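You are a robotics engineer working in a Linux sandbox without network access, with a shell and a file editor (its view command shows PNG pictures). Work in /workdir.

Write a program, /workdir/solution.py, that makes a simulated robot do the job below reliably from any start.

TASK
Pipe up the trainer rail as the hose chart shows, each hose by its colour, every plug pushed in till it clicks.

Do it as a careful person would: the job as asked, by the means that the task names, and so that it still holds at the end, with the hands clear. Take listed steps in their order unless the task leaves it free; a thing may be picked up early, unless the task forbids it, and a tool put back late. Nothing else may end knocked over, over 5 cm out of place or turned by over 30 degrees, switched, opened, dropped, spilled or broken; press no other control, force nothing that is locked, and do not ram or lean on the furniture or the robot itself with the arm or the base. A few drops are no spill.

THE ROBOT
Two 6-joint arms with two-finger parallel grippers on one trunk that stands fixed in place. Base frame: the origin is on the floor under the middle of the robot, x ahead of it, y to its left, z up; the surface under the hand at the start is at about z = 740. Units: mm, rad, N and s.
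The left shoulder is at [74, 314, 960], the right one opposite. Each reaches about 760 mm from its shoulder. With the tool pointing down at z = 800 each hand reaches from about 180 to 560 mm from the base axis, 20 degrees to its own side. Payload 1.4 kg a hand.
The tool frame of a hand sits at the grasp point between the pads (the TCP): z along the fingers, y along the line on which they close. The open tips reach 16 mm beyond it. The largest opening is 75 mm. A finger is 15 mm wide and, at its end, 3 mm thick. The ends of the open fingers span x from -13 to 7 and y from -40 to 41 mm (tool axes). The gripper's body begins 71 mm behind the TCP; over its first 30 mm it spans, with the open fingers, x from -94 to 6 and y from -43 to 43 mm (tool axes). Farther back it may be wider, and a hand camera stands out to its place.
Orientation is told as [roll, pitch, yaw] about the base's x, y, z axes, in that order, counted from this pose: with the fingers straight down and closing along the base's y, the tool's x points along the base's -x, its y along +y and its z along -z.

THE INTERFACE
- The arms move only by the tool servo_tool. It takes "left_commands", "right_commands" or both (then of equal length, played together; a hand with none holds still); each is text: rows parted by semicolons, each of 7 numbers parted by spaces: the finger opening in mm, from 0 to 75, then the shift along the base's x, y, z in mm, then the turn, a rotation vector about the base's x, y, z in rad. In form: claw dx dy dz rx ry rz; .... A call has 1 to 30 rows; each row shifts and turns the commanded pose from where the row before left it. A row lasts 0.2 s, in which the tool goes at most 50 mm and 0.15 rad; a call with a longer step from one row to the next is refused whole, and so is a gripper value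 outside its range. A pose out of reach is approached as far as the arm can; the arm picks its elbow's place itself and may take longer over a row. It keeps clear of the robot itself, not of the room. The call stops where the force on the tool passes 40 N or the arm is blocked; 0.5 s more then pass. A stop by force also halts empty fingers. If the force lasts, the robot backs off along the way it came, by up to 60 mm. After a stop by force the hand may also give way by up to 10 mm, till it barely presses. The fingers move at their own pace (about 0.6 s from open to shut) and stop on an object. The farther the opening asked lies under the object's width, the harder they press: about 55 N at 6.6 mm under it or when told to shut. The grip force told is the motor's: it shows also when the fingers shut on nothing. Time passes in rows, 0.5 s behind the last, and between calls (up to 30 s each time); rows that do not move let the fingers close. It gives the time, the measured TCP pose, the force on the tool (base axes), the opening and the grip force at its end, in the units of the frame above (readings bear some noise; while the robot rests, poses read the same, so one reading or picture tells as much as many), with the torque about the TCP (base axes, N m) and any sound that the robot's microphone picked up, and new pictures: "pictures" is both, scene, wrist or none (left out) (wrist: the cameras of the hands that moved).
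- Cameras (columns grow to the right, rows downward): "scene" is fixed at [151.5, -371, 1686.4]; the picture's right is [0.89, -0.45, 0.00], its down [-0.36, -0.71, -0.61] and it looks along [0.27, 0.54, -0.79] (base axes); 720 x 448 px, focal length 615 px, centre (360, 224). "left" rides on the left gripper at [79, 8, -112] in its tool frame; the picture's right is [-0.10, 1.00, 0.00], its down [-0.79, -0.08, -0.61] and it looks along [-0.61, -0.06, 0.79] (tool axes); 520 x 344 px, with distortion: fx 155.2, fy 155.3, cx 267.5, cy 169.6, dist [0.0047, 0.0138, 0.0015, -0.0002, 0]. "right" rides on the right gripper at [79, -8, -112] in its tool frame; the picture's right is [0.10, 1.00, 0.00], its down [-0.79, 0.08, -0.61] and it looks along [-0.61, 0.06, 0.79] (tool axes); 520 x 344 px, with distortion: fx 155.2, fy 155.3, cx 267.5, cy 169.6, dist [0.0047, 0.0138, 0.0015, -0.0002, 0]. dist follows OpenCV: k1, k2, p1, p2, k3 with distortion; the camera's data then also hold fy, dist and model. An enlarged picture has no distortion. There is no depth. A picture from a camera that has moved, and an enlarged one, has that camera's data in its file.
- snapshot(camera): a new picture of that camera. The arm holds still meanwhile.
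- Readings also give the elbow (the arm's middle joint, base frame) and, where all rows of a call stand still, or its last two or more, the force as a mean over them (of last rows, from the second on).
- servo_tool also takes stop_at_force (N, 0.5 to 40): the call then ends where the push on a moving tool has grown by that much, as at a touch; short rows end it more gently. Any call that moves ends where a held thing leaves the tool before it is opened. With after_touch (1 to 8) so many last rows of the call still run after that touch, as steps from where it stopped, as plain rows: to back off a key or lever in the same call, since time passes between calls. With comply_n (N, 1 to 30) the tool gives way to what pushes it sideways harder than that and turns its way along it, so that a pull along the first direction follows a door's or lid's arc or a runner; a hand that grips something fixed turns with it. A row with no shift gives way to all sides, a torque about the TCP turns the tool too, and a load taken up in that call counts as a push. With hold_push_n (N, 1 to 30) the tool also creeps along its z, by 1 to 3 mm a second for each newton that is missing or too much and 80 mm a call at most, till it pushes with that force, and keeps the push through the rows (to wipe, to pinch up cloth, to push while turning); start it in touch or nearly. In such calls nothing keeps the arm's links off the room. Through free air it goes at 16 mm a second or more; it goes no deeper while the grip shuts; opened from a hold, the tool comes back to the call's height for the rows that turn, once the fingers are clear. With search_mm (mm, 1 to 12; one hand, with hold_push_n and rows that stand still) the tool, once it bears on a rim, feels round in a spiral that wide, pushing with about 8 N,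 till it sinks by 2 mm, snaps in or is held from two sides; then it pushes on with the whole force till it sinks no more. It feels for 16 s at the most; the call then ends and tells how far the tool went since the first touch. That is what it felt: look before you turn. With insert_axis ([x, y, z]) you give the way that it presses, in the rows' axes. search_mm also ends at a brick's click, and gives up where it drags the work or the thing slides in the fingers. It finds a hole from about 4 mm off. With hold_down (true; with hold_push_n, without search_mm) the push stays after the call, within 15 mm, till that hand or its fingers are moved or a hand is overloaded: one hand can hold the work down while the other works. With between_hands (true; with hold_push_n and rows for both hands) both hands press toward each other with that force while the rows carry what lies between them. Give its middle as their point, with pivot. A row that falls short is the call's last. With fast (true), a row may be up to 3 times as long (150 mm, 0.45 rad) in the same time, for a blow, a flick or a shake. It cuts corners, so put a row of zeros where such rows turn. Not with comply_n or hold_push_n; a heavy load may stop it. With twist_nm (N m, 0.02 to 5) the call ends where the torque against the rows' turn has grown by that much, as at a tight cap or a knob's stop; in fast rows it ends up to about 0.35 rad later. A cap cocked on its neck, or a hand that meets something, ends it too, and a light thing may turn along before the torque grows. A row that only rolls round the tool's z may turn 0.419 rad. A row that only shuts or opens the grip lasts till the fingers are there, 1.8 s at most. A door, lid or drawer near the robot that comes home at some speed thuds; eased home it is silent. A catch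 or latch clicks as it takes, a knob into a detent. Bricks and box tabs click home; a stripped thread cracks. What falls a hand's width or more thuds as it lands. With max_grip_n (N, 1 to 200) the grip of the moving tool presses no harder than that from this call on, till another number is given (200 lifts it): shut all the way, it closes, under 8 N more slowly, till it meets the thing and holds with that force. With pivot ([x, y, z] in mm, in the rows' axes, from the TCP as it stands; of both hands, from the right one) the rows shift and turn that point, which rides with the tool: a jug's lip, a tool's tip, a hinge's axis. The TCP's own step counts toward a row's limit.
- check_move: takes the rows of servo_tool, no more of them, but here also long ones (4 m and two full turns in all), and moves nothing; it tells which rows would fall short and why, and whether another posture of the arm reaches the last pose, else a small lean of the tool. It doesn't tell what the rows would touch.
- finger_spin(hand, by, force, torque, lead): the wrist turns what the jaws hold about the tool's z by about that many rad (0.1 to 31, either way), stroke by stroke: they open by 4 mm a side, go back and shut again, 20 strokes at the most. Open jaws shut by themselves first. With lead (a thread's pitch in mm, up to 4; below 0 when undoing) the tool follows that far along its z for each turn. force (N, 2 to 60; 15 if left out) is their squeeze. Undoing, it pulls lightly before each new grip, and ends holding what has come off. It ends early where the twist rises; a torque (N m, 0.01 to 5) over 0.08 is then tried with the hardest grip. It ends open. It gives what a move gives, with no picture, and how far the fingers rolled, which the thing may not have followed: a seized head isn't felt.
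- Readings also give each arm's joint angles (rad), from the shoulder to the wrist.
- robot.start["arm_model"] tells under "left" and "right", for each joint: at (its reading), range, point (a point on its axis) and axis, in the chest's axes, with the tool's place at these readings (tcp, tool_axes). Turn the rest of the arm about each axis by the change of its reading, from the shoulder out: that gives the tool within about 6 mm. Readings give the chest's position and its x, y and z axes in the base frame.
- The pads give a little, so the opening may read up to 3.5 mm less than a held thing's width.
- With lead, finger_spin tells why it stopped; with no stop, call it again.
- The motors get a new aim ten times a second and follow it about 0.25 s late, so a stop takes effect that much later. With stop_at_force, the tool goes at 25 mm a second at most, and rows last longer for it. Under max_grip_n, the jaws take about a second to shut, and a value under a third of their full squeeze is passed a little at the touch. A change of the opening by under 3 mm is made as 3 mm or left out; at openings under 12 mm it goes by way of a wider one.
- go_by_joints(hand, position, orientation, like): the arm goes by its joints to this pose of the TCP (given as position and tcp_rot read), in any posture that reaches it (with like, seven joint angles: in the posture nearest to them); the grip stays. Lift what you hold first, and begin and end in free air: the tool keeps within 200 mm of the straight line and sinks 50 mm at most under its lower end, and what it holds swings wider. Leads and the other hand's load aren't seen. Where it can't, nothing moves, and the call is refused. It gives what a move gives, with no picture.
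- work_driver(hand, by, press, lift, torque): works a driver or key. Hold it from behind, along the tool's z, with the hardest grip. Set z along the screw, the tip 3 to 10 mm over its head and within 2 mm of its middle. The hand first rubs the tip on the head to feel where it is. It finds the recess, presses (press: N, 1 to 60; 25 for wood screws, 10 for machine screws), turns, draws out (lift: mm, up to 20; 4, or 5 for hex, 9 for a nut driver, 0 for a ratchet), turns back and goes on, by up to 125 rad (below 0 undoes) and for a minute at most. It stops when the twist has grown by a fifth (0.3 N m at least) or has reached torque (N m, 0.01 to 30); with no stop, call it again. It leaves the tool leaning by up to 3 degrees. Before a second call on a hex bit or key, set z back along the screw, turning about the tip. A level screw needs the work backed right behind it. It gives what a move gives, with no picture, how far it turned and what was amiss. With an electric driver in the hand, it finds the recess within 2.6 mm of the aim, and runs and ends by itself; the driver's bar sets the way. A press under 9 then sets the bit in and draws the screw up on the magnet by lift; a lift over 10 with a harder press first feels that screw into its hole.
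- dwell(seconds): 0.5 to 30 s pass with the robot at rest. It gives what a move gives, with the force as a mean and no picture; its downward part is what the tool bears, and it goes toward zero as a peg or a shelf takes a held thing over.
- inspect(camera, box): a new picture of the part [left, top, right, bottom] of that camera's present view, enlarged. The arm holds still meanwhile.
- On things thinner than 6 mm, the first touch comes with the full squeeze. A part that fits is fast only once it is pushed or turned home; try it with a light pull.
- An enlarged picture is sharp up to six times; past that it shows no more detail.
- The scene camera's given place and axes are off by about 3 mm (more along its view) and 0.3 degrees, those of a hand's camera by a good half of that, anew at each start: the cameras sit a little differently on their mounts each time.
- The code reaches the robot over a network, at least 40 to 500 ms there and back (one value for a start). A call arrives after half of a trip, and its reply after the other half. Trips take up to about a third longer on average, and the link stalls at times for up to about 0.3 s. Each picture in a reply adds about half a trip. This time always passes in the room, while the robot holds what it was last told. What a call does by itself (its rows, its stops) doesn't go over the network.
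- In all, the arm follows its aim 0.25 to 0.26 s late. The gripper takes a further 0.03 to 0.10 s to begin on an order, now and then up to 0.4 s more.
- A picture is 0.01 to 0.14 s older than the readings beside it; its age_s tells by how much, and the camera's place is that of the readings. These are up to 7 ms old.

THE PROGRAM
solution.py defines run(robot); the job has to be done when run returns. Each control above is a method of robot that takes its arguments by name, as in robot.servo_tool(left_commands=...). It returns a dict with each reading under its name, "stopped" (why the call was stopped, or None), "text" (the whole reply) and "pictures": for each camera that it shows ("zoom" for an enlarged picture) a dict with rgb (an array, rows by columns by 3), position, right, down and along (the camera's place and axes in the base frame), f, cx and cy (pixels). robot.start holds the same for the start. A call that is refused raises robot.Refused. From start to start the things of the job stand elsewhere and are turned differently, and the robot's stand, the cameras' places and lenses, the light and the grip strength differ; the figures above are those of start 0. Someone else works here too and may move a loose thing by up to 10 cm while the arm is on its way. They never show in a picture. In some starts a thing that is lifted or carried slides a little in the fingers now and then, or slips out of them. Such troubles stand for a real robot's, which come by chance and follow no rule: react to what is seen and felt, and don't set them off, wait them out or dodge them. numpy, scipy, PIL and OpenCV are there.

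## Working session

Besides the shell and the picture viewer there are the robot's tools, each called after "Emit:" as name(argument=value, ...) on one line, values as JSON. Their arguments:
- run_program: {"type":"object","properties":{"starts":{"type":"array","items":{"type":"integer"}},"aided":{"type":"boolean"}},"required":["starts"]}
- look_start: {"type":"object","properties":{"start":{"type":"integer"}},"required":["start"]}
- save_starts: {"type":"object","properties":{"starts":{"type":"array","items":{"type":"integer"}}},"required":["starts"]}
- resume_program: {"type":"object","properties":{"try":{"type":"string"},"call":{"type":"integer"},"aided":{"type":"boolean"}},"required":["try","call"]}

Start 0 reads:
clock: 0.0
left_position: [220.9, 501.7, 1015.2]
left_tcp_rot: [0.014, 0.004, 0.002]
left_wrist_force: [0.5, 0.5, -0.7]
left_ft_torque: [-0.02, 0.04, 0.0]
left_finger_gap: 75.0
left_grasp_force: 0.0
left_joint angles: [-0.771, 0.059, 0.0, 1.627, 1.449, 1.583, -0.768]
left_elbow: [85.8, 324.8, 1224.0]
right_position: [397.8, -299.8, 883.4]
right_tcp_rot: [-0.004, 0.002, 0.005]
right_wrist_force: [0.4, 0.2, -0.3]
right_ft_torque: [0.01, 0.0, 0.01]
right_finger_gap: 75.0
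right_grasp_force: 0.1
right_joint angles: [0.002, 0.473, 0.0, 1.625, 1.045, 1.574, -0.002]
right_elbow: [200.0, -300.0, 1195.2]
chest position: [0.1, -0.1, 960.0]
chest axes: [[1.0, 0.0, 0.0], [0.0, 1.0, 0.0], [0.0, 0.0, 1.0]]
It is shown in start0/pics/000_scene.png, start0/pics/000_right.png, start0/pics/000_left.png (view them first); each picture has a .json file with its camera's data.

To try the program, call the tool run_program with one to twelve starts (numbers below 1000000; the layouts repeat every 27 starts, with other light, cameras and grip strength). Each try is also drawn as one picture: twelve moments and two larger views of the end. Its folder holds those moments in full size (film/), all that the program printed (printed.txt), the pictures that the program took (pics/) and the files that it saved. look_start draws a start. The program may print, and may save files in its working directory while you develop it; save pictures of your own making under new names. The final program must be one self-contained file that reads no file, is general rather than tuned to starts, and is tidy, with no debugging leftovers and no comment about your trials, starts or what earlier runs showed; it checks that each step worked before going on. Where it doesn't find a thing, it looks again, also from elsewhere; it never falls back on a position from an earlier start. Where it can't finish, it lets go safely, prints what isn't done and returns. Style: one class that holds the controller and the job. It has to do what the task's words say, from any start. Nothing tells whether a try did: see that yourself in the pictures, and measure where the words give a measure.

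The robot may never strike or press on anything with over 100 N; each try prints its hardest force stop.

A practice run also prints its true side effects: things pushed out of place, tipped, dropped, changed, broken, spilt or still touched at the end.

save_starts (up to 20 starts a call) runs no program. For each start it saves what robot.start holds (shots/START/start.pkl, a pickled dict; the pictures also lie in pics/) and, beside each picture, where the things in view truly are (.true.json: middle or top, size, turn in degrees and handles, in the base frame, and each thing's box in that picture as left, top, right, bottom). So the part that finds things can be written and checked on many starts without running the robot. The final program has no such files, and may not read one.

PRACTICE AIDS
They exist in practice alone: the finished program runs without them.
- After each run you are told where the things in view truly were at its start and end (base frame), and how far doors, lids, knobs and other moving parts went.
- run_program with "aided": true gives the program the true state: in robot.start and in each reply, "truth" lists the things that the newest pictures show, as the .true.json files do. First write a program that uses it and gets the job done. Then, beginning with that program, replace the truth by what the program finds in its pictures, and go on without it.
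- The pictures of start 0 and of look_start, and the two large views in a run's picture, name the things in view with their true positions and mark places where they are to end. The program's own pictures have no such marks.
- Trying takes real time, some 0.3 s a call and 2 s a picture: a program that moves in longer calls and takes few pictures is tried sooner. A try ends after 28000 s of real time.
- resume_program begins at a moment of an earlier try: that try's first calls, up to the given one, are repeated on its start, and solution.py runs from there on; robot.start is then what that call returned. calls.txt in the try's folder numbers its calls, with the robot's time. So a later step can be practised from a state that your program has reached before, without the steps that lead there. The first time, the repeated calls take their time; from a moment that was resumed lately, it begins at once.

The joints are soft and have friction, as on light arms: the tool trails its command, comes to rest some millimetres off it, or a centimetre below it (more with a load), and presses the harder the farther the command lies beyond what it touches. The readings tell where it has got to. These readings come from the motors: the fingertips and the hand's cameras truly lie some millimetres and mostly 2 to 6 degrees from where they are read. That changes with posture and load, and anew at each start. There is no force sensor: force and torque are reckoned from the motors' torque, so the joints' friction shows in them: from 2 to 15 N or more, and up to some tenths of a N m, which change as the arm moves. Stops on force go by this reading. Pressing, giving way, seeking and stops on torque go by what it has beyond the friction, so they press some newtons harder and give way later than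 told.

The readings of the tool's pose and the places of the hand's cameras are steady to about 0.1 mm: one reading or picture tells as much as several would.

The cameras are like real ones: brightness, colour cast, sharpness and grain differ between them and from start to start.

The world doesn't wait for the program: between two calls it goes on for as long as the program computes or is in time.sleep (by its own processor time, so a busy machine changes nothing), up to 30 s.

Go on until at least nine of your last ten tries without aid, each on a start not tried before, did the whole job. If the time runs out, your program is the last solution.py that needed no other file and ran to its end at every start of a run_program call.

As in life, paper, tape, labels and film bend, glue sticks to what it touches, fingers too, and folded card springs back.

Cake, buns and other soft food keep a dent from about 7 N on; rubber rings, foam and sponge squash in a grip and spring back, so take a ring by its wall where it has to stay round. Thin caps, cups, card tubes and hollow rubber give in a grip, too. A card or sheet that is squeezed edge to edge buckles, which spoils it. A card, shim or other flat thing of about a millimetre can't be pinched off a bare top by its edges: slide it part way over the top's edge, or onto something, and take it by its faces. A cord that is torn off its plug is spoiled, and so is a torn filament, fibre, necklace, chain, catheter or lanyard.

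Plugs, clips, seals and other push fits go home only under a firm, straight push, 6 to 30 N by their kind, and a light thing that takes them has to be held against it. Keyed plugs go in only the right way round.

```bash
cd /workdir; ls -laR . | head -50; cat start0/pics/*.json
```

```text
.:
total 16
drwxr-xr-x  4 agent agent 4096 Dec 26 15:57 .
drwxr-xr-x 22 root  root  4096 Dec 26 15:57 ..
drwxr-xr-x  2 agent agent 4096 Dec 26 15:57 pics
drwxr-xr-x  3 agent agent 4096 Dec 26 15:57 start0

./pics:
total 8
drwxr-xr-x 2 agent agent 4096 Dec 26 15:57 .
drwxr-xr-x 4 agent agent 4096 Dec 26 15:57 ..

./start0:
total 12
drwxr-xr-x 3 agent agent 4096 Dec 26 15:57 .
drwxr-xr-x 4 agent agent 4096 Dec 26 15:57 ..
drwxr-xr-x 2 agent agent 4096 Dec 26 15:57 pics

./start0/pics:
total 1040
drwxr-xr-x 2 agent agent   4096 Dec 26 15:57 .
drwxr-xr-x 3 agent agent   4096 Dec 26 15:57 ..
-rw-r--r-- 1 agent agent    274 Jan  1  1970 000_left.json
-rw-r--r-- 1 agent agent 209530 Jan  1  1970 000_left.png
-rw-r--r-- 1 agent agent    274 Jan  1  1970 000_right.json
-rw-r--r-- 1 agent agent 299794 Jan  1  1970 000_right.png
-rw-r--r-- 1 agent agent    195 Jan  1  1970 000_scene.json
-rw-r--r-- 1 agent agent 524389 Jan  1  1970 000_scene.png
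{"position": [142.2, 508.9, 1127.6], "right": [0.0962, 0.9952, 0.0121], "down": [0.7886, -0.0836, 0.6092], "along": [0.6073, -0.0491, -0.793], "f": 155.2, "cx": 267.5, "cy": 169.6, "fy": 155.3, "dist": [0.0047, 0.0138, 0.0015, -0.0002, 0], "model": "radial", "age_s": 0.044}{"position": [318.5, -307.7, 996.0], "right": [-0.1013, 0.9949, -0.0053], "down": [0.7871, 0.0834, 0.6111], "along": [0.6084, 0.0578, -0.7915], "f": 155.2, "cx": 267.5, "cy": 169.6, "fy": 155.3, "dist": [0.0047, 0.0138, 0.0015, -0.0002, 0], "model": "radial", "age_s": 0.04}{"position": [151.5, -371.0, 1686.4], "right": [0.8933, -0.4494, 0.0], "down": [-0.357, -0.7098, -0.6072], "along": [0.2729, 0.5424, -0.7946], "f": 615.4, "cx": 360.0, "cy": 224.0, "age_s": 0.02}
```

View /workdir/start0/pics/000_scene.png

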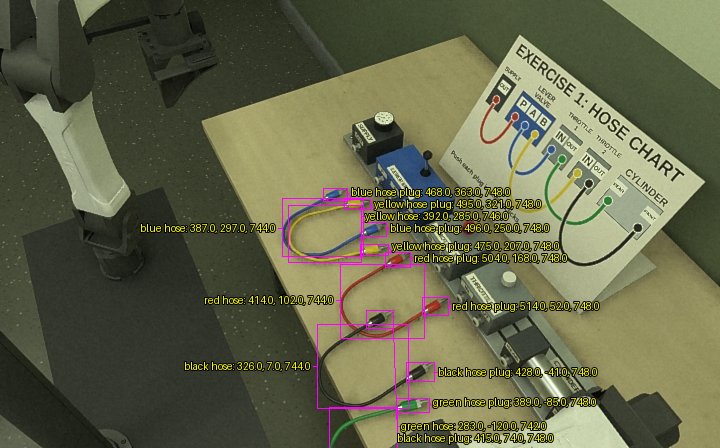

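View /workdir/start0/pics/000_right.png

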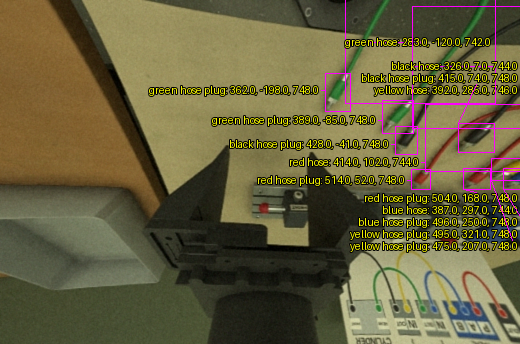

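View /workdir/start0/pics/000_left.png

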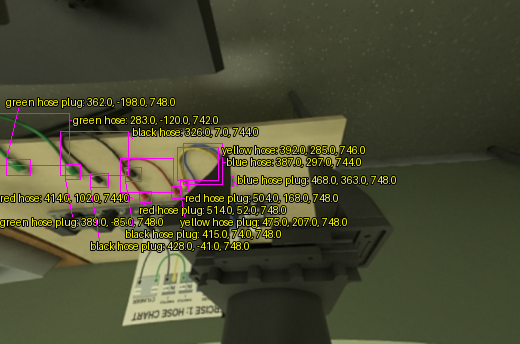

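Emit:
save_starts(starts=[0,1,2,3,4,5,6,7,8,9,10,11,12,13,14,15,16,17,18,19])

```text
shots/0: start.pkl, pics/000_scene.true.json, pics/000_right.true.json, pics/000_left.true.json
shots/1: start.pkl, pics/000_scene.true.json, pics/000_right.true.json, pics/000_left.true.json
shots/2: start.pkl, pics/000_scene.true.json, pics/000_right.true.json, pics/000_left.true.json
shots/3: start.pkl, pics/000_scene.true.json, pics/000_right.true.json, pics/000_left.true.json
shots/4: start.pkl, pics/000_scene.true.json, pics/000_right.true.json, pics/000_left.true.json
shots/5: start.pkl, pics/000_scene.true.json, pics/000_right.true.json, pics/000_left.true.json
shots/6: start.pkl, pics/000_scene.true.json, pics/000_right.true.json, pics/000_left.true.json
shots/7: start.pkl, pics/000_scene.true.json, pics/000_right.true.json, pics/000_left.true.json
shots/8: start.pkl, pics/000_scene.true.json, pics/000_right.true.json, pics/000_left.true.json
shots/9: start.pkl, pics/000_scene.true.json, pics/000_right.true.json, pics/000_left.true.json
shots/10: start.pkl, pics/000_scene.true.json, pics/000_right.true.json, pics/000_left.true.json
shots/11: start.pkl, pics/000_scene.true.json, pics/000_right.true.json, pics/000_left.true.json
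shots/12: start.pkl, pics/000_scene.true.json, pics/000_right.true.json, pics/000_left.true.json
shots/13: start.pkl, pics/000_scene.true.json, pics/000_right.true.json, pics/000_left.true.json
shots/14: start.pkl, pics/000_scene.true.json, pics/000_right.true.json, pics/000_left.true.json
shots/15: start.pkl, pics/000_scene.true.json, pics/000_right.true.json, pics/000_left.true.json
shots/16: start.pkl, pics/000_scene.true.json, pics/000_right.true.json, pics/000_left.true.json
shots/17: start.pkl, pics/000_scene.true.json, pics/000_right.true.json, pics/000_left.true.json
shots/18: start.pkl, pics/000_scene.true.json, pics/000_right.true.json, pics/000_left.true.json
shots/19: start.pkl, pics/000_scene.true.json, pics/000_right.true.json, pics/000_left.true.json
```

```bash
cd /workdir; ls -R shots/0; cat shots/0/pics/000_scene.true.json; python3 -c "
import pickle
s=pickle.load(open('shots/0/start.pkl','rb'))
for k,v in s.items():
    if k=='pictures':
        for c,p in v.items(): print(c,{a:(b if a!='rgb' else b.shape) for a,b in p.items()})
    else: print(k,v)
"; nproc; free -g; python3 -V; pip list 2>/dev/null
```

```text
shots/0:
pics
start.pkl

shots/0/pics:
000_left.json
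000_left.png
000_left.true.json
000_right.json
000_right.png
000_right.true.json
000_scene.json
000_scene.png
000_scene.true.json
{"time_s": 0.0, "things": [{"name": "red hose", "centre": [414.0, 102.0, 744.0], "corners": [[384.0, 56.0, 743.0], [490.0, 50.0, 748.0], [480.0, 166.0, 748.0], [371.0, 136.0, 743.0]], "top_z": 748.0, "box": [340, 264, 424, 338]}, {"name": "red hose plug", "centre": [504.0, 168.0, 748.0], "size": [15.0, 15.0, 52.0], "yaw": -85.0, "tilt": 90, "foot_top_z": [740.0, 755.0], "box": [385, 252, 410, 267]}, {"name": "red hose plug", "centre": [514.0, 52.0, 748.0], "size": [15.0, 15.0, 52.0], "yaw": -85.0, "tilt": 90, "foot_top_z": [740.0, 755.0], "box": [422, 297, 448, 315]}, {"name": "blue hose", "centre": [387.0, 297.0, 744.0], "corners": [[353.0, 260.0, 743.0], [472.0, 250.0, 748.0], [444.0, 361.0, 748.0], [344.0, 332.0, 743.0]], "top_z": 748.0, "box": [282, 198, 363, 256]}, {"name": "blue hose plug", "centre": [468.0, 363.0, 748.0], "size": [15.0, 15.0, 52.0], "yaw": -85.0, "tilt": 90, "foot_top_z": [740.0, 755.0], "box": [323, 188, 347, 201]}, {"name": "blue hose plug", "centre": [496.0, 250.0, 748.0], "size": [15.0, 15.0, 52.0], "yaw": -88.0, "tilt": 90, "foot_top_z": [740.0, 755.0], "box": [361, 222, 386, 236]}, {"name": "yellow hose", "centre": [392.0, 285.0, 746.0], "corners": [[451.0, 213.0, 748.0], [472.0, 327.0, 748.0], [367.0, 332.0, 745.0], [349.0, 257.0, 748.0]], "top_z": 749.0, "box": [288, 205, 361, 262]}, {"name": "yellow hose plug", "centre": [495.0, 321.0, 748.0], "size": [15.0, 15.0, 52.0], "yaw": -103.0, "tilt": 90, "foot_top_z": [740.0, 755.0], "box": [344, 199, 370, 209]}, {"name": "yellow hose plug", "centre": [475.0, 207.0, 748.0], "size": [15.0, 15.0, 52.0], "yaw": -103.0, "tilt": 90, "foot_top_z": [740.0, 755.0], "box": [360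, 244, 388, 255]}, {"name": "green hose", "centre": [283.0, -120.0, 742.0], "corners": [[339.0, -192.0, 748.0], [365.0, -79.0, 748.0], [260.0, -72.0, 740.0], [242.0, -153.0, 737.0]], "top_z": 748.0, "box": [329, 407, 397, 448]}, {"name": "green hose plug", "centre": [389.0, -85.0, 748.0], "size": [15.0, 15.0, 52.0], "yaw": -103.0, "tilt": 90, "foot_top_z": [740.0, 755.0], "box": [396, 398, 429, 412]}, {"name": "green hose plug", "centre": [362.0, -198.0, 748.0], "size": [15.0, 15.0, 52.0], "yaw": -103.0, "tilt": 90, "foot_top_z": [740.0, 755.0]}, {"name": "black hose", "centre": [326.0, 7.0, 744.0], "corners": [[298.0, -37.0, 743.0], [404.0, -43.0, 748.0], [391.0, 72.0, 749.0], [289.0, 45.0, 743.0]], "top_z": 749.0, "box": [317, 324, 408, 408]}, {"name": "black hose plug", "centre": [415.0, 74.0, 748.0], "size": [15.0, 15.0, 52.0], "yaw": -84.0, "tilt": 88, "foot_top_z": [739.0, 757.0], "box": [366, 310, 393, 328]}, {"name": "black hose plug", "centre": [428.0, -41.0, 748.0], "size": [15.0, 15.0, 52.0], "yaw": -85.0, "tilt": 90, "foot_top_z": [740.0, 755.0], "box": [406, 362, 434, 381]}]}stopped None
text clock: 0.0
left_position: [220.9, 501.7, 1015.2]
left_tcp_rot: [0.014, 0.004, 0.002]
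left_wrist_force: [0.5, 0.5, -0.7]
left_ft_torque: [-0.02, 0.04, 0.0]
left_finger_gap: 75.0
left_grasp_force: 0.0
left_joint angles: [-0.771, 0.059, 0.0, 1.627, 1.449, 1.583, -0.768]
left_elbow: [85.8, 324.8, 1224.0]
right_position: [397.8, -299.8, 883.4]
right_tcp_rot: [-0.004, 0.002, 0.005]
right_wrist_force: [0.4, 0.2, -0.3]
right_ft_torque: [0.01, 0.0, 0.01]
right_finger_gap: 75.0
right_grasp_force: 0.1
right_joint angles: [0.002, 0.473, 0.0, 1.625, 1.045, 1.574, -0.002]
right_elbow: [200.0, -300.0, 1195.2]
chest position: [0.1, -0.1, 960.0]
chest axes: [[1.0, 0.0, 0.0], [0.0, 1.0, 0.0], [0.0, 0.0, 1.0]]
clock 0.0
left_position [220.9, 501.7, 1015.2]
left_tcp_rot [0.014, 0.004, 0.002]
left_wrist_force [0.5, 0.5, -0.7]
left_ft_torque [-0.02, 0.04, 0.0]
left_finger_gap 75.0
left_grasp_force 0.0
left_joint angles [-0.771, 0.059, 0.0, 1.627, 1.449, 1.583, -0.768]
left_elbow [85.8, 324.8, 1224.0]
right_position [397.8, -299.8, 883.4]
right_tcp_rot [-0.004, 0.002, 0.005]
right_wrist_force [0.4, 0.2, -0.3]
right_ft_torque [0.01, 0.0, 0.01]
right_finger_gap 75.0
right_grasp_force 0.1
right_joint angles [0.002, 0.473, 0.0, 1.625, 1.045, 1.574, -0.002]
right_elbow [200.0, -300.0, 1195.2]
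chest position [0.1, -0.1, 960.0]
chest axes [[1.0, 0.0, 0.0], [0.0, 1.0, 0.0], [0.0, 0.0, 1.0]]
scene {'position': array([ 151.5, -371. , 1686.4]), 'right': array([ 0.8933, -0.4494,  0.    ]), 'down': array([-0.357 , -0.7098, -0.6072]), 'along': array([ 0.2729,  0.5424, -0.7946]), 'f': 615.4, 'cx': 360.0, 'cy': 224.0, 'age_s': 0.02, 'rgb': (448, 720, 3)}
right {'position': array([ 318.5, -307.7,  996. ]), 'right': array([-0.1013,  0.9949, -0.0053]), 'down': array([0.7871, 0.0834, 0.6111]), 'along': array([ 0.6084,  0.0578, -0.7915]), 'f': 155.2, 'cx': 267.5, 'cy': 169.6, 'fy': 155.3, 'dist': array([ 0.0047,  0.0138,  0.0015, -0.0002,  0.    ]), 'model': 'radial', 'age_s': 0.04, 'rgb': (344, 520, 3)}
left {'position': array([ 142.2,  508.9, 1127.6]), 'right': array([0.0962, 0.9952, 0.0121]), 'down': array([ 0.7886, -0.0836,  0.6092]), 'along': array([ 0.6073, -0.0491, -0.793 ]), 'f': 155.2, 'cx': 267.5, 'cy': 169.6, 'fy': 155.3, 'dist': array([ 0.0047,  0.0138,  0.0015, -0.0002,  0.    ]), 'model': 'radial', 'age_s': 0.044, 'rgb': (344, 520, 3)}
arm_model {'left': {'at': [-0.77074, 0.05917, 0.0, 1.62612, 1.4495, 1.58319, -0.76864], 'range': [[-2.58309, 3.01942], [-1.53589, 2.05949], [0.0, 0.0], [0.03491, 3.05433], [-1.53589, 1.53589], [0.03491, 3.10669], [-2.05949, 2.05949]], 'point': [[60.0, 300.0, -40.9], [74.4, 313.9, 0.0], [74.4, 313.9, 0.0], [85.6, 324.8, 263.5], [265.1, 499.1, 295.2], [293.8, 527.0, 221.5], [265.3, 500.0, 185.9]], 'axis': [[0.0, 0.0, -1.0], [-0.6966, 0.7175, 0.0], [0.0, 0.0, 0.0], [-0.6966, 0.7175, 0.0], [-0.6966, 0.7175, 0.0], [0.7174, 0.6966, 0.007], [0.0036, -0.0137, 0.9999]], 'slides': [False, False, False, False, False, False, False], 'tcp': [220.9, 501.7, 55.1], 'tool_axes': [[-1.0, -0.002, 0.0035], [-0.002, 0.9999, 0.0137], [-0.0036, 0.0137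, -0.9999]]}, 'right': {'at': [0.00244, 0.47264, 0.0, 1.62543, 1.04493, 1.57481, -0.00209], 'range': [[-2.58309, 3.01942], [-1.53589, 2.05949], [0.0, 0.0], [0.03491, 3.05433], [-1.53589, 1.53589], [0.03491, 3.10669], [-2.05949, 2.05949]], 'point': [[60.0, -300.0, -40.9], [80.0, -299.9, 0.0], [80.0, -299.9, 0.0], [200.2, -299.6, 235.1], [442.1, -299.0, 163.7], [481.5, -299.0, 89.6], [442.0, -299.2, 54.4]], 'axis': [[0.0, 0.0, 1.0], [-0.0025, 1.0, 0.0], [0.0, 0.0, 0.0], [-0.0025, 1.0, 0.0], [-0.0025, 1.0, 0.0], [-1.0, -0.0025, 0.0013], [-0.0012, -0.0041, -1.0]], 'slides': [False, False, False, False, False, False, False], 'tcp': [397.8, -299.9, -76.6], 'tool_axes': [[-1.0, -0.0046, 0.0013], [-0.0046, 1.0, -0.0041], [-0.0012, -0.0041, -1.0]]}}
2
               total        used        free      shared  buff/cache   available
Mem:               3           0           3           0           0           3
Swap:              0           0           0
Python 3.13.15
```

Emit:
save_starts(starts=[20,21,22,23,24,25,26,27,28,29,30,31,32,33,34,35,36,37,38,39])

```text
shots/20: start.pkl, pics/000_scene.true.json, pics/000_right.true.json, pics/000_left.true.json
shots/21: start.pkl, pics/000_scene.true.json, pics/000_right.true.json, pics/000_left.true.json
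shots/22: start.pkl, pics/000_scene.true.json, pics/000_right.true.json, pics/000_left.true.json
shots/23: start.pkl, pics/000_scene.true.json, pics/000_right.true.json, pics/000_left.true.json
shots/24: start.pkl, pics/000_scene.true.json, pics/000_right.true.json, pics/000_left.true.json
shots/25: start.pkl, pics/000_scene.true.json, pics/000_right.true.json, pics/000_left.true.json
shots/26: start.pkl, pics/000_scene.true.json, pics/000_right.true.json, pics/000_left.true.json
shots/27: start.pkl, pics/000_scene.true.json, pics/000_right.true.json, pics/000_left.true.json
shots/28: start.pkl, pics/000_scene.true.json, pics/000_right.true.json, pics/000_left.true.json
shots/29: start.pkl, pics/000_scene.true.json, pics/000_right.true.json, pics/000_left.true.json
shots/30: start.pkl, pics/000_scene.true.json, pics/000_right.true.json, pics/000_left.true.json
shots/31: start.pkl, pics/000_scene.true.json, pics/000_right.true.json, pics/000_left.true.json
shots/32: start.pkl, pics/000_scene.true.json, pics/000_right.true.json, pics/000_left.true.json
shots/33: start.pkl, pics/000_scene.true.json, pics/000_right.true.json, pics/000_left.true.json
shots/34: start.pkl, pics/000_scene.true.json, pics/000_right.true.json, pics/000_left.true.json
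shots/35: start.pkl, pics/000_scene.true.json, pics/000_right.true.json, pics/000_left.true.json
shots/36: start.pkl, pics/000_scene.true.json, pics/000_right.true.json, pics/000_left.true.json
shots/37: start.pkl, pics/000_scene.true.json, pics/000_right.true.json, pics/000_left.true.json
shots/38: start.pkl, pics/000_scene.true.json, pics/000_right.true.json, pics/000_left.true.json
shots/39: start.pkl, pics/000_scene.true.json, pics/000_right.true.json, pics/000_left.true.json
```

```bash
cd /workdir; mkdir -p dev; python3 -c "
import pickle, numpy as np
from PIL import Image, ImageDraw
for g in range(5):
    im=Image.new('RGB',(1440,448*3))
    for i in range(6):
        n=g*6+i
        s=pickle.load(open(f'shots/{n}/start.pkl','rb'))
        a=Image.fromarray(s['scene']['rgb']); ImageDraw.Draw(a).text((5,5),str(n),fill=(255,255,0))
        im.paste(a,((i%2)*720,(i//2)*448))
    im.save(f'dev/sheet{g}.png')
for n in range(40):
    s=pickle.load(open(f'shots/{n}/start.pkl','rb'))
    print(n,s['scene']['position'],s['scene']['along'],s['scene']['f'],s['left_position'],s['right_position'],s['chest position'],s['right']['f'])
import cv2,scipy; print(cv2.__version__,scipy.__version__,np.__version__)
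"
```

```text
Traceback (most recent call last):
  File "<string>", line 9, in <module>
    a=Image.fromarray(s['scene']['rgb']); ImageDraw.Draw(a).text((5,5),str(n),fill=(255,255,0))
                      ~^^^^^^^^^
KeyError: 'scene'
```

View /workdir/dev/sheet0.png

```text
The path /workdir/dev/sheet0.png does not exist. Please provide a valid path.
```

```bash
cd /workdir; mkdir -p dev; python3 -c "
import pickle, numpy as np
from PIL import Image, ImageDraw
for g in range(5):
    im=Image.new('RGB',(1440,448*3))
    for i in range(6):
        n=g*6+i
        s=pickle.load(open(f'shots/{n}/start.pkl','rb'))
        a=Image.fromarray(s['pictures']['scene']['rgb']); ImageDraw.Draw(a).text((5,5),str(n),fill=(255,255,0))
        im.paste(a,((i%2)*720,(i//2)*448))
    im.save(f'dev/sheet{g}.png')
for n in range(40):
    s=pickle.load(open(f'shots/{n}/start.pkl','rb')); p=s['pictures']
    print(n,p['scene']['position'],p['scene']['along'],p['scene']['f'],s['left_position'],s['right_position'],s['chest position'],p['right']['f'])
import cv2,scipy; print(cv2.__version__,scipy.__version__,np.__version__)
"
```

```text
0 [ 151.5 -371.  1686.4] [ 0.2729  0.5424 -0.7946] 615.4 [220.9, 501.7, 1015.2] [397.8, -299.8, 883.4] [0.1, -0.1, 960.0] 155.2
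1 [ 449.4  936.1 1107.2] [-0.0775 -0.9642 -0.2535] 560.4 [262.6, 458.5, 1016.4] [296.5, -157.4, 1017.6] [0.1, 0.0, 959.9] 155.2
2 [ 345.3  972.9 1130.6] [ 0.0926 -0.9605 -0.2623] 591.2 [294.1, 260.4, 1015.9] [293.0, -415.9, 1013.8] [-0.1, 0.1, 959.9] 155.2
3 [ 314.2  937.2 1152.9] [ 0.0311 -0.9409 -0.3372] 493.3 [298.3, 151.6, 1016.8] [261.1, -80.8, 1016.6] [0.1, -0.1, 959.9] 155.2
4 [-212.6 -333.4 1472.3] [ 0.6737  0.4551 -0.5823] 601.1 [308.0, 247.5, 1016.8] [398.0, -301.4, 883.2] [-0.0, -0.2, 960.0] 155.2
5 [ 161.1 -726.6 1138.9] [ 0.3978  0.8734 -0.2809] 571.0 [281.9, 177.3, 1016.3] [269.1, -60.6, 1016.6] [0.0, 0.1, 960.0] 155.2
6 [ -92.4  798.6 1169.2] [ 0.5355 -0.7579 -0.3726] 565.5 [306.8, 252.0, 1016.3] [267.1, -57.1, 1015.6] [-0.1, 0.1, 960.0] 155.2
7 [  61.6 -686.7 1280. ] [ 0.4637  0.7645 -0.4479] 525.0 [244.0, 484.3, 1015.3] [255.0, -98.4, 1015.8] [-0.1, -0.0, 960.0] 155.2
8 [ 231.2 -857.4 1110. ] [ 0.2559  0.9277 -0.2719] 538.9 [274.6, 188.9, 1016.6] [291.0, -413.7, 1012.0] [-0.0, -0.0, 960.0] 155.2
9 [ 146.4  895.1 1194.6] [ 0.2585 -0.9035 -0.3419] 563.4 [293.3, 158.4, 1016.9] [264.6, -67.3, 1016.8] [-0.0, -0.2, 960.0] 155.2
10 [ 259.5 1091.1 1133.7] [ 0.1695 -0.9387 -0.3003] 526.7 [282.8, 274.8, 1016.3] [398.4, -302.6, 883.4] [-0.1, 0.1, 959.9] 155.2
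11 [ 136.2  892.2 1091.7] [ 0.3411 -0.913  -0.2239] 615.4 [282.3, 431.1, 1018.9] [318.4, -235.9, 1016.4] [-0.1, 0.0, 960.0] 155.2
12 [ -28.3  925.6 1117.9] [ 0.5644 -0.7854 -0.2542] 591.8 [307.7, 246.9, 1016.7] [291.8, -415.0, 1014.0] [-0.2, 0.0, 960.1] 155.2
13 [  -9.1  771.7 1276.5] [ 0.4355 -0.7916 -0.4287] 535.2 [266.3, 62.9, 1017.0] [236.9, -490.5, 1015.7] [-0.0, -0.1, 960.1] 155.2
14 [ 139.5  936.3 1123.5] [ 0.2475 -0.9248 -0.289 ] 528.0 [283.9, 175.8, 1016.7] [259.6, -84.4, 1016.3] [-0.1, -0.0, 960.0] 155.2
15 [ 220.6 -613.7 1652.8] [ 0.2033  0.541  -0.8161] 563.0 [256.6, 93.8, 1016.5] [239.8, -488.5, 1014.9] [0.1, 0.1, 960.2] 155.2
16 [ 145.4  865.3 1100.8] [ 0.2564 -0.9343 -0.2477] 555.3 [304.0, 136.4, 1017.0] [265.1, -67.3, 1016.7] [-0.1, 0.2, 959.9] 155.2
17 [  29.9 -846.4 1165.9] [ 0.4999  0.8031 -0.3242] 539.3 [299.2, 150.4, 1016.6] [299.9, -146.5, 1016.2] [0.0, -0.1, 959.9] 155.2
18 [ 392.1 -822.4 1427.3] [-0.0348  0.7791 -0.626 ] 485.8 [299.5, 141.8, 1015.9] [302.8, -141.1, 1016.6] [0.0, 0.1, 960.0] 155.2
19 [ -29.4 -784.6 1178.5] [ 0.4787  0.8156 -0.3251] 563.5 [280.1, 434.6, 1014.5] [295.9, -155.8, 1016.6] [-0.1, 0.1, 959.9] 155.2
20 [ 177.1  793.2 1291.5] [ 0.2475 -0.8523 -0.4608] 531.4 [297.1, 152.7, 1016.5] [304.9, -135.9, 1017.0] [0.2, -0.1, 960.0] 155.2
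21 [-191.  -320.2 1532.9] [ 0.6433  0.447  -0.6216] 615.4 [294.8, 260.0, 1016.3] [399.9, -301.4, 883.3] [0.0, 0.1, 960.1] 155.2
22 [ 128.9 -869.6 1203. ] [ 0.3818  0.8488 -0.3658] 532.0 [280.8, 435.1, 1014.3] [283.6, -175.9, 1016.3] [-0.1, 0.0, 959.9] 155.2
23 [-215.8  686.3 1448.4] [ 0.5676 -0.5601 -0.6035] 599.4 [313.0, 242.3, 1016.8] [396.3, -300.4, 883.3] [-0.2, 0.0, 959.9] 155.2
24 [ 206.3  749.3 1398.4] [ 0.1949 -0.7842 -0.5891] 480.3 [267.7, 54.3, 1017.0] [298.6, -149.4, 1016.5] [-0.2, 0.2, 960.0] 155.2
25 [ 157.1 -906.5 1095.4] [ 0.2619  0.9291 -0.2611] 530.4 [259.4, 83.5, 1016.9] [258.4, -463.6, 1014.4] [-0.1, -0.1, 960.0] 155.2
26 [ 188.4 -815.2 1123.2] [ 0.2783  0.9161 -0.2885] 529.7 [220.6, 505.1, 1017.0] [272.3, -35.0, 1015.5] [-0.2, 0.0, 960.0] 155.2
27 [ 348.7 -769.7 1220.6] [ 0.0366  0.9263 -0.3751] 557.1 [220.9, 501.8, 1015.2] [268.4, -45.4, 1016.3] [0.0, 0.2, 960.0] 155.2
28 [ 441.6  930.6 1086.8] [-0.0705 -0.9701 -0.2321] 560.1 [255.8, 94.4, 1016.9] [300.3, -146.5, 1016.2] [-0.1, -0.0, 960.1] 155.2
29 [ 236.1  952.  1170.9] [ 0.2365 -0.9221 -0.3064] 588.0 [276.3, 186.1, 1016.1] [398.2, -302.1, 883.1] [0.1, -0.0, 960.1] 155.2
30 [ 151.1  743.8 1495.2] [ 0.2607 -0.6744 -0.6908] 475.1 [297.3, 151.6, 1016.7] [268.4, -51.8, 1016.7] [-0.1, -0.1, 960.1] 155.2
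31 [ 204.6  989.4 1123.8] [ 0.257  -0.9238 -0.2838] 538.0 [303.1, 253.5, 1016.4] [397.9, -299.3, 883.3] [-0.0, -0.1, 959.9] 155.2
32 [ 121.3 -715.5 1136.7] [ 0.4351  0.857  -0.276 ] 576.8 [324.9, 224.9, 1016.9] [275.4, -40.5, 1016.4] [-0.0, -0.1, 959.9] 155.2
33 [ 230.4 -803.1 1133.8] [ 0.233   0.9221 -0.3088] 510.5 [279.2, 186.6, 1016.4] [266.1, -62.7, 1015.6] [-0.1, 0.2, 960.1] 155.2
34 [ 118.4  846.7 1238.9] [ 0.3249 -0.8628 -0.3873] 562.2 [287.9, 169.2, 1016.8] [276.1, -439.8, 1013.4] [-0.1, -0.0, 960.0] 155.2
35 [ 227.5 -484.3 1707.9] [ 0.2436  0.5366 -0.8079] 615.4 [309.7, 245.1, 1016.4] [290.1, -413.1, 1010.1] [0.1, 0.1, 960.0] 155.2
36 [ 284.1  900.  1259.8] [ 0.0755 -0.905  -0.4187] 550.9 [289.3, 165.6, 1017.0] [279.1, -437.7, 1014.4] [0.0, -0.0, 960.0] 155.2
37 [ 128.9 1038.1 1218.9] [ 0.341  -0.8589 -0.3822] 522.9 [289.3, 270.4, 1016.4] [398.3, -300.2, 883.6] [0.1, -0.3, 959.9] 155.2
38 [ 324.   581.5 1691.3] [ 0.0755 -0.5711 -0.8174] 615.4 [283.1, 431.5, 1017.2] [292.0, -160.7, 1016.8] [-0.0, 0.0, 959.9] 155.2
39 [ 279.4 -590.5 1667.8] [ 0.1691  0.6272 -0.7603] 615.4 [329.0, 261.7, 1016.7] [292.0, -415.0, 1014.3] [-0.1, -0.1, 960.0] 155.2
4.12.0 1.16.1 2.3.5
```

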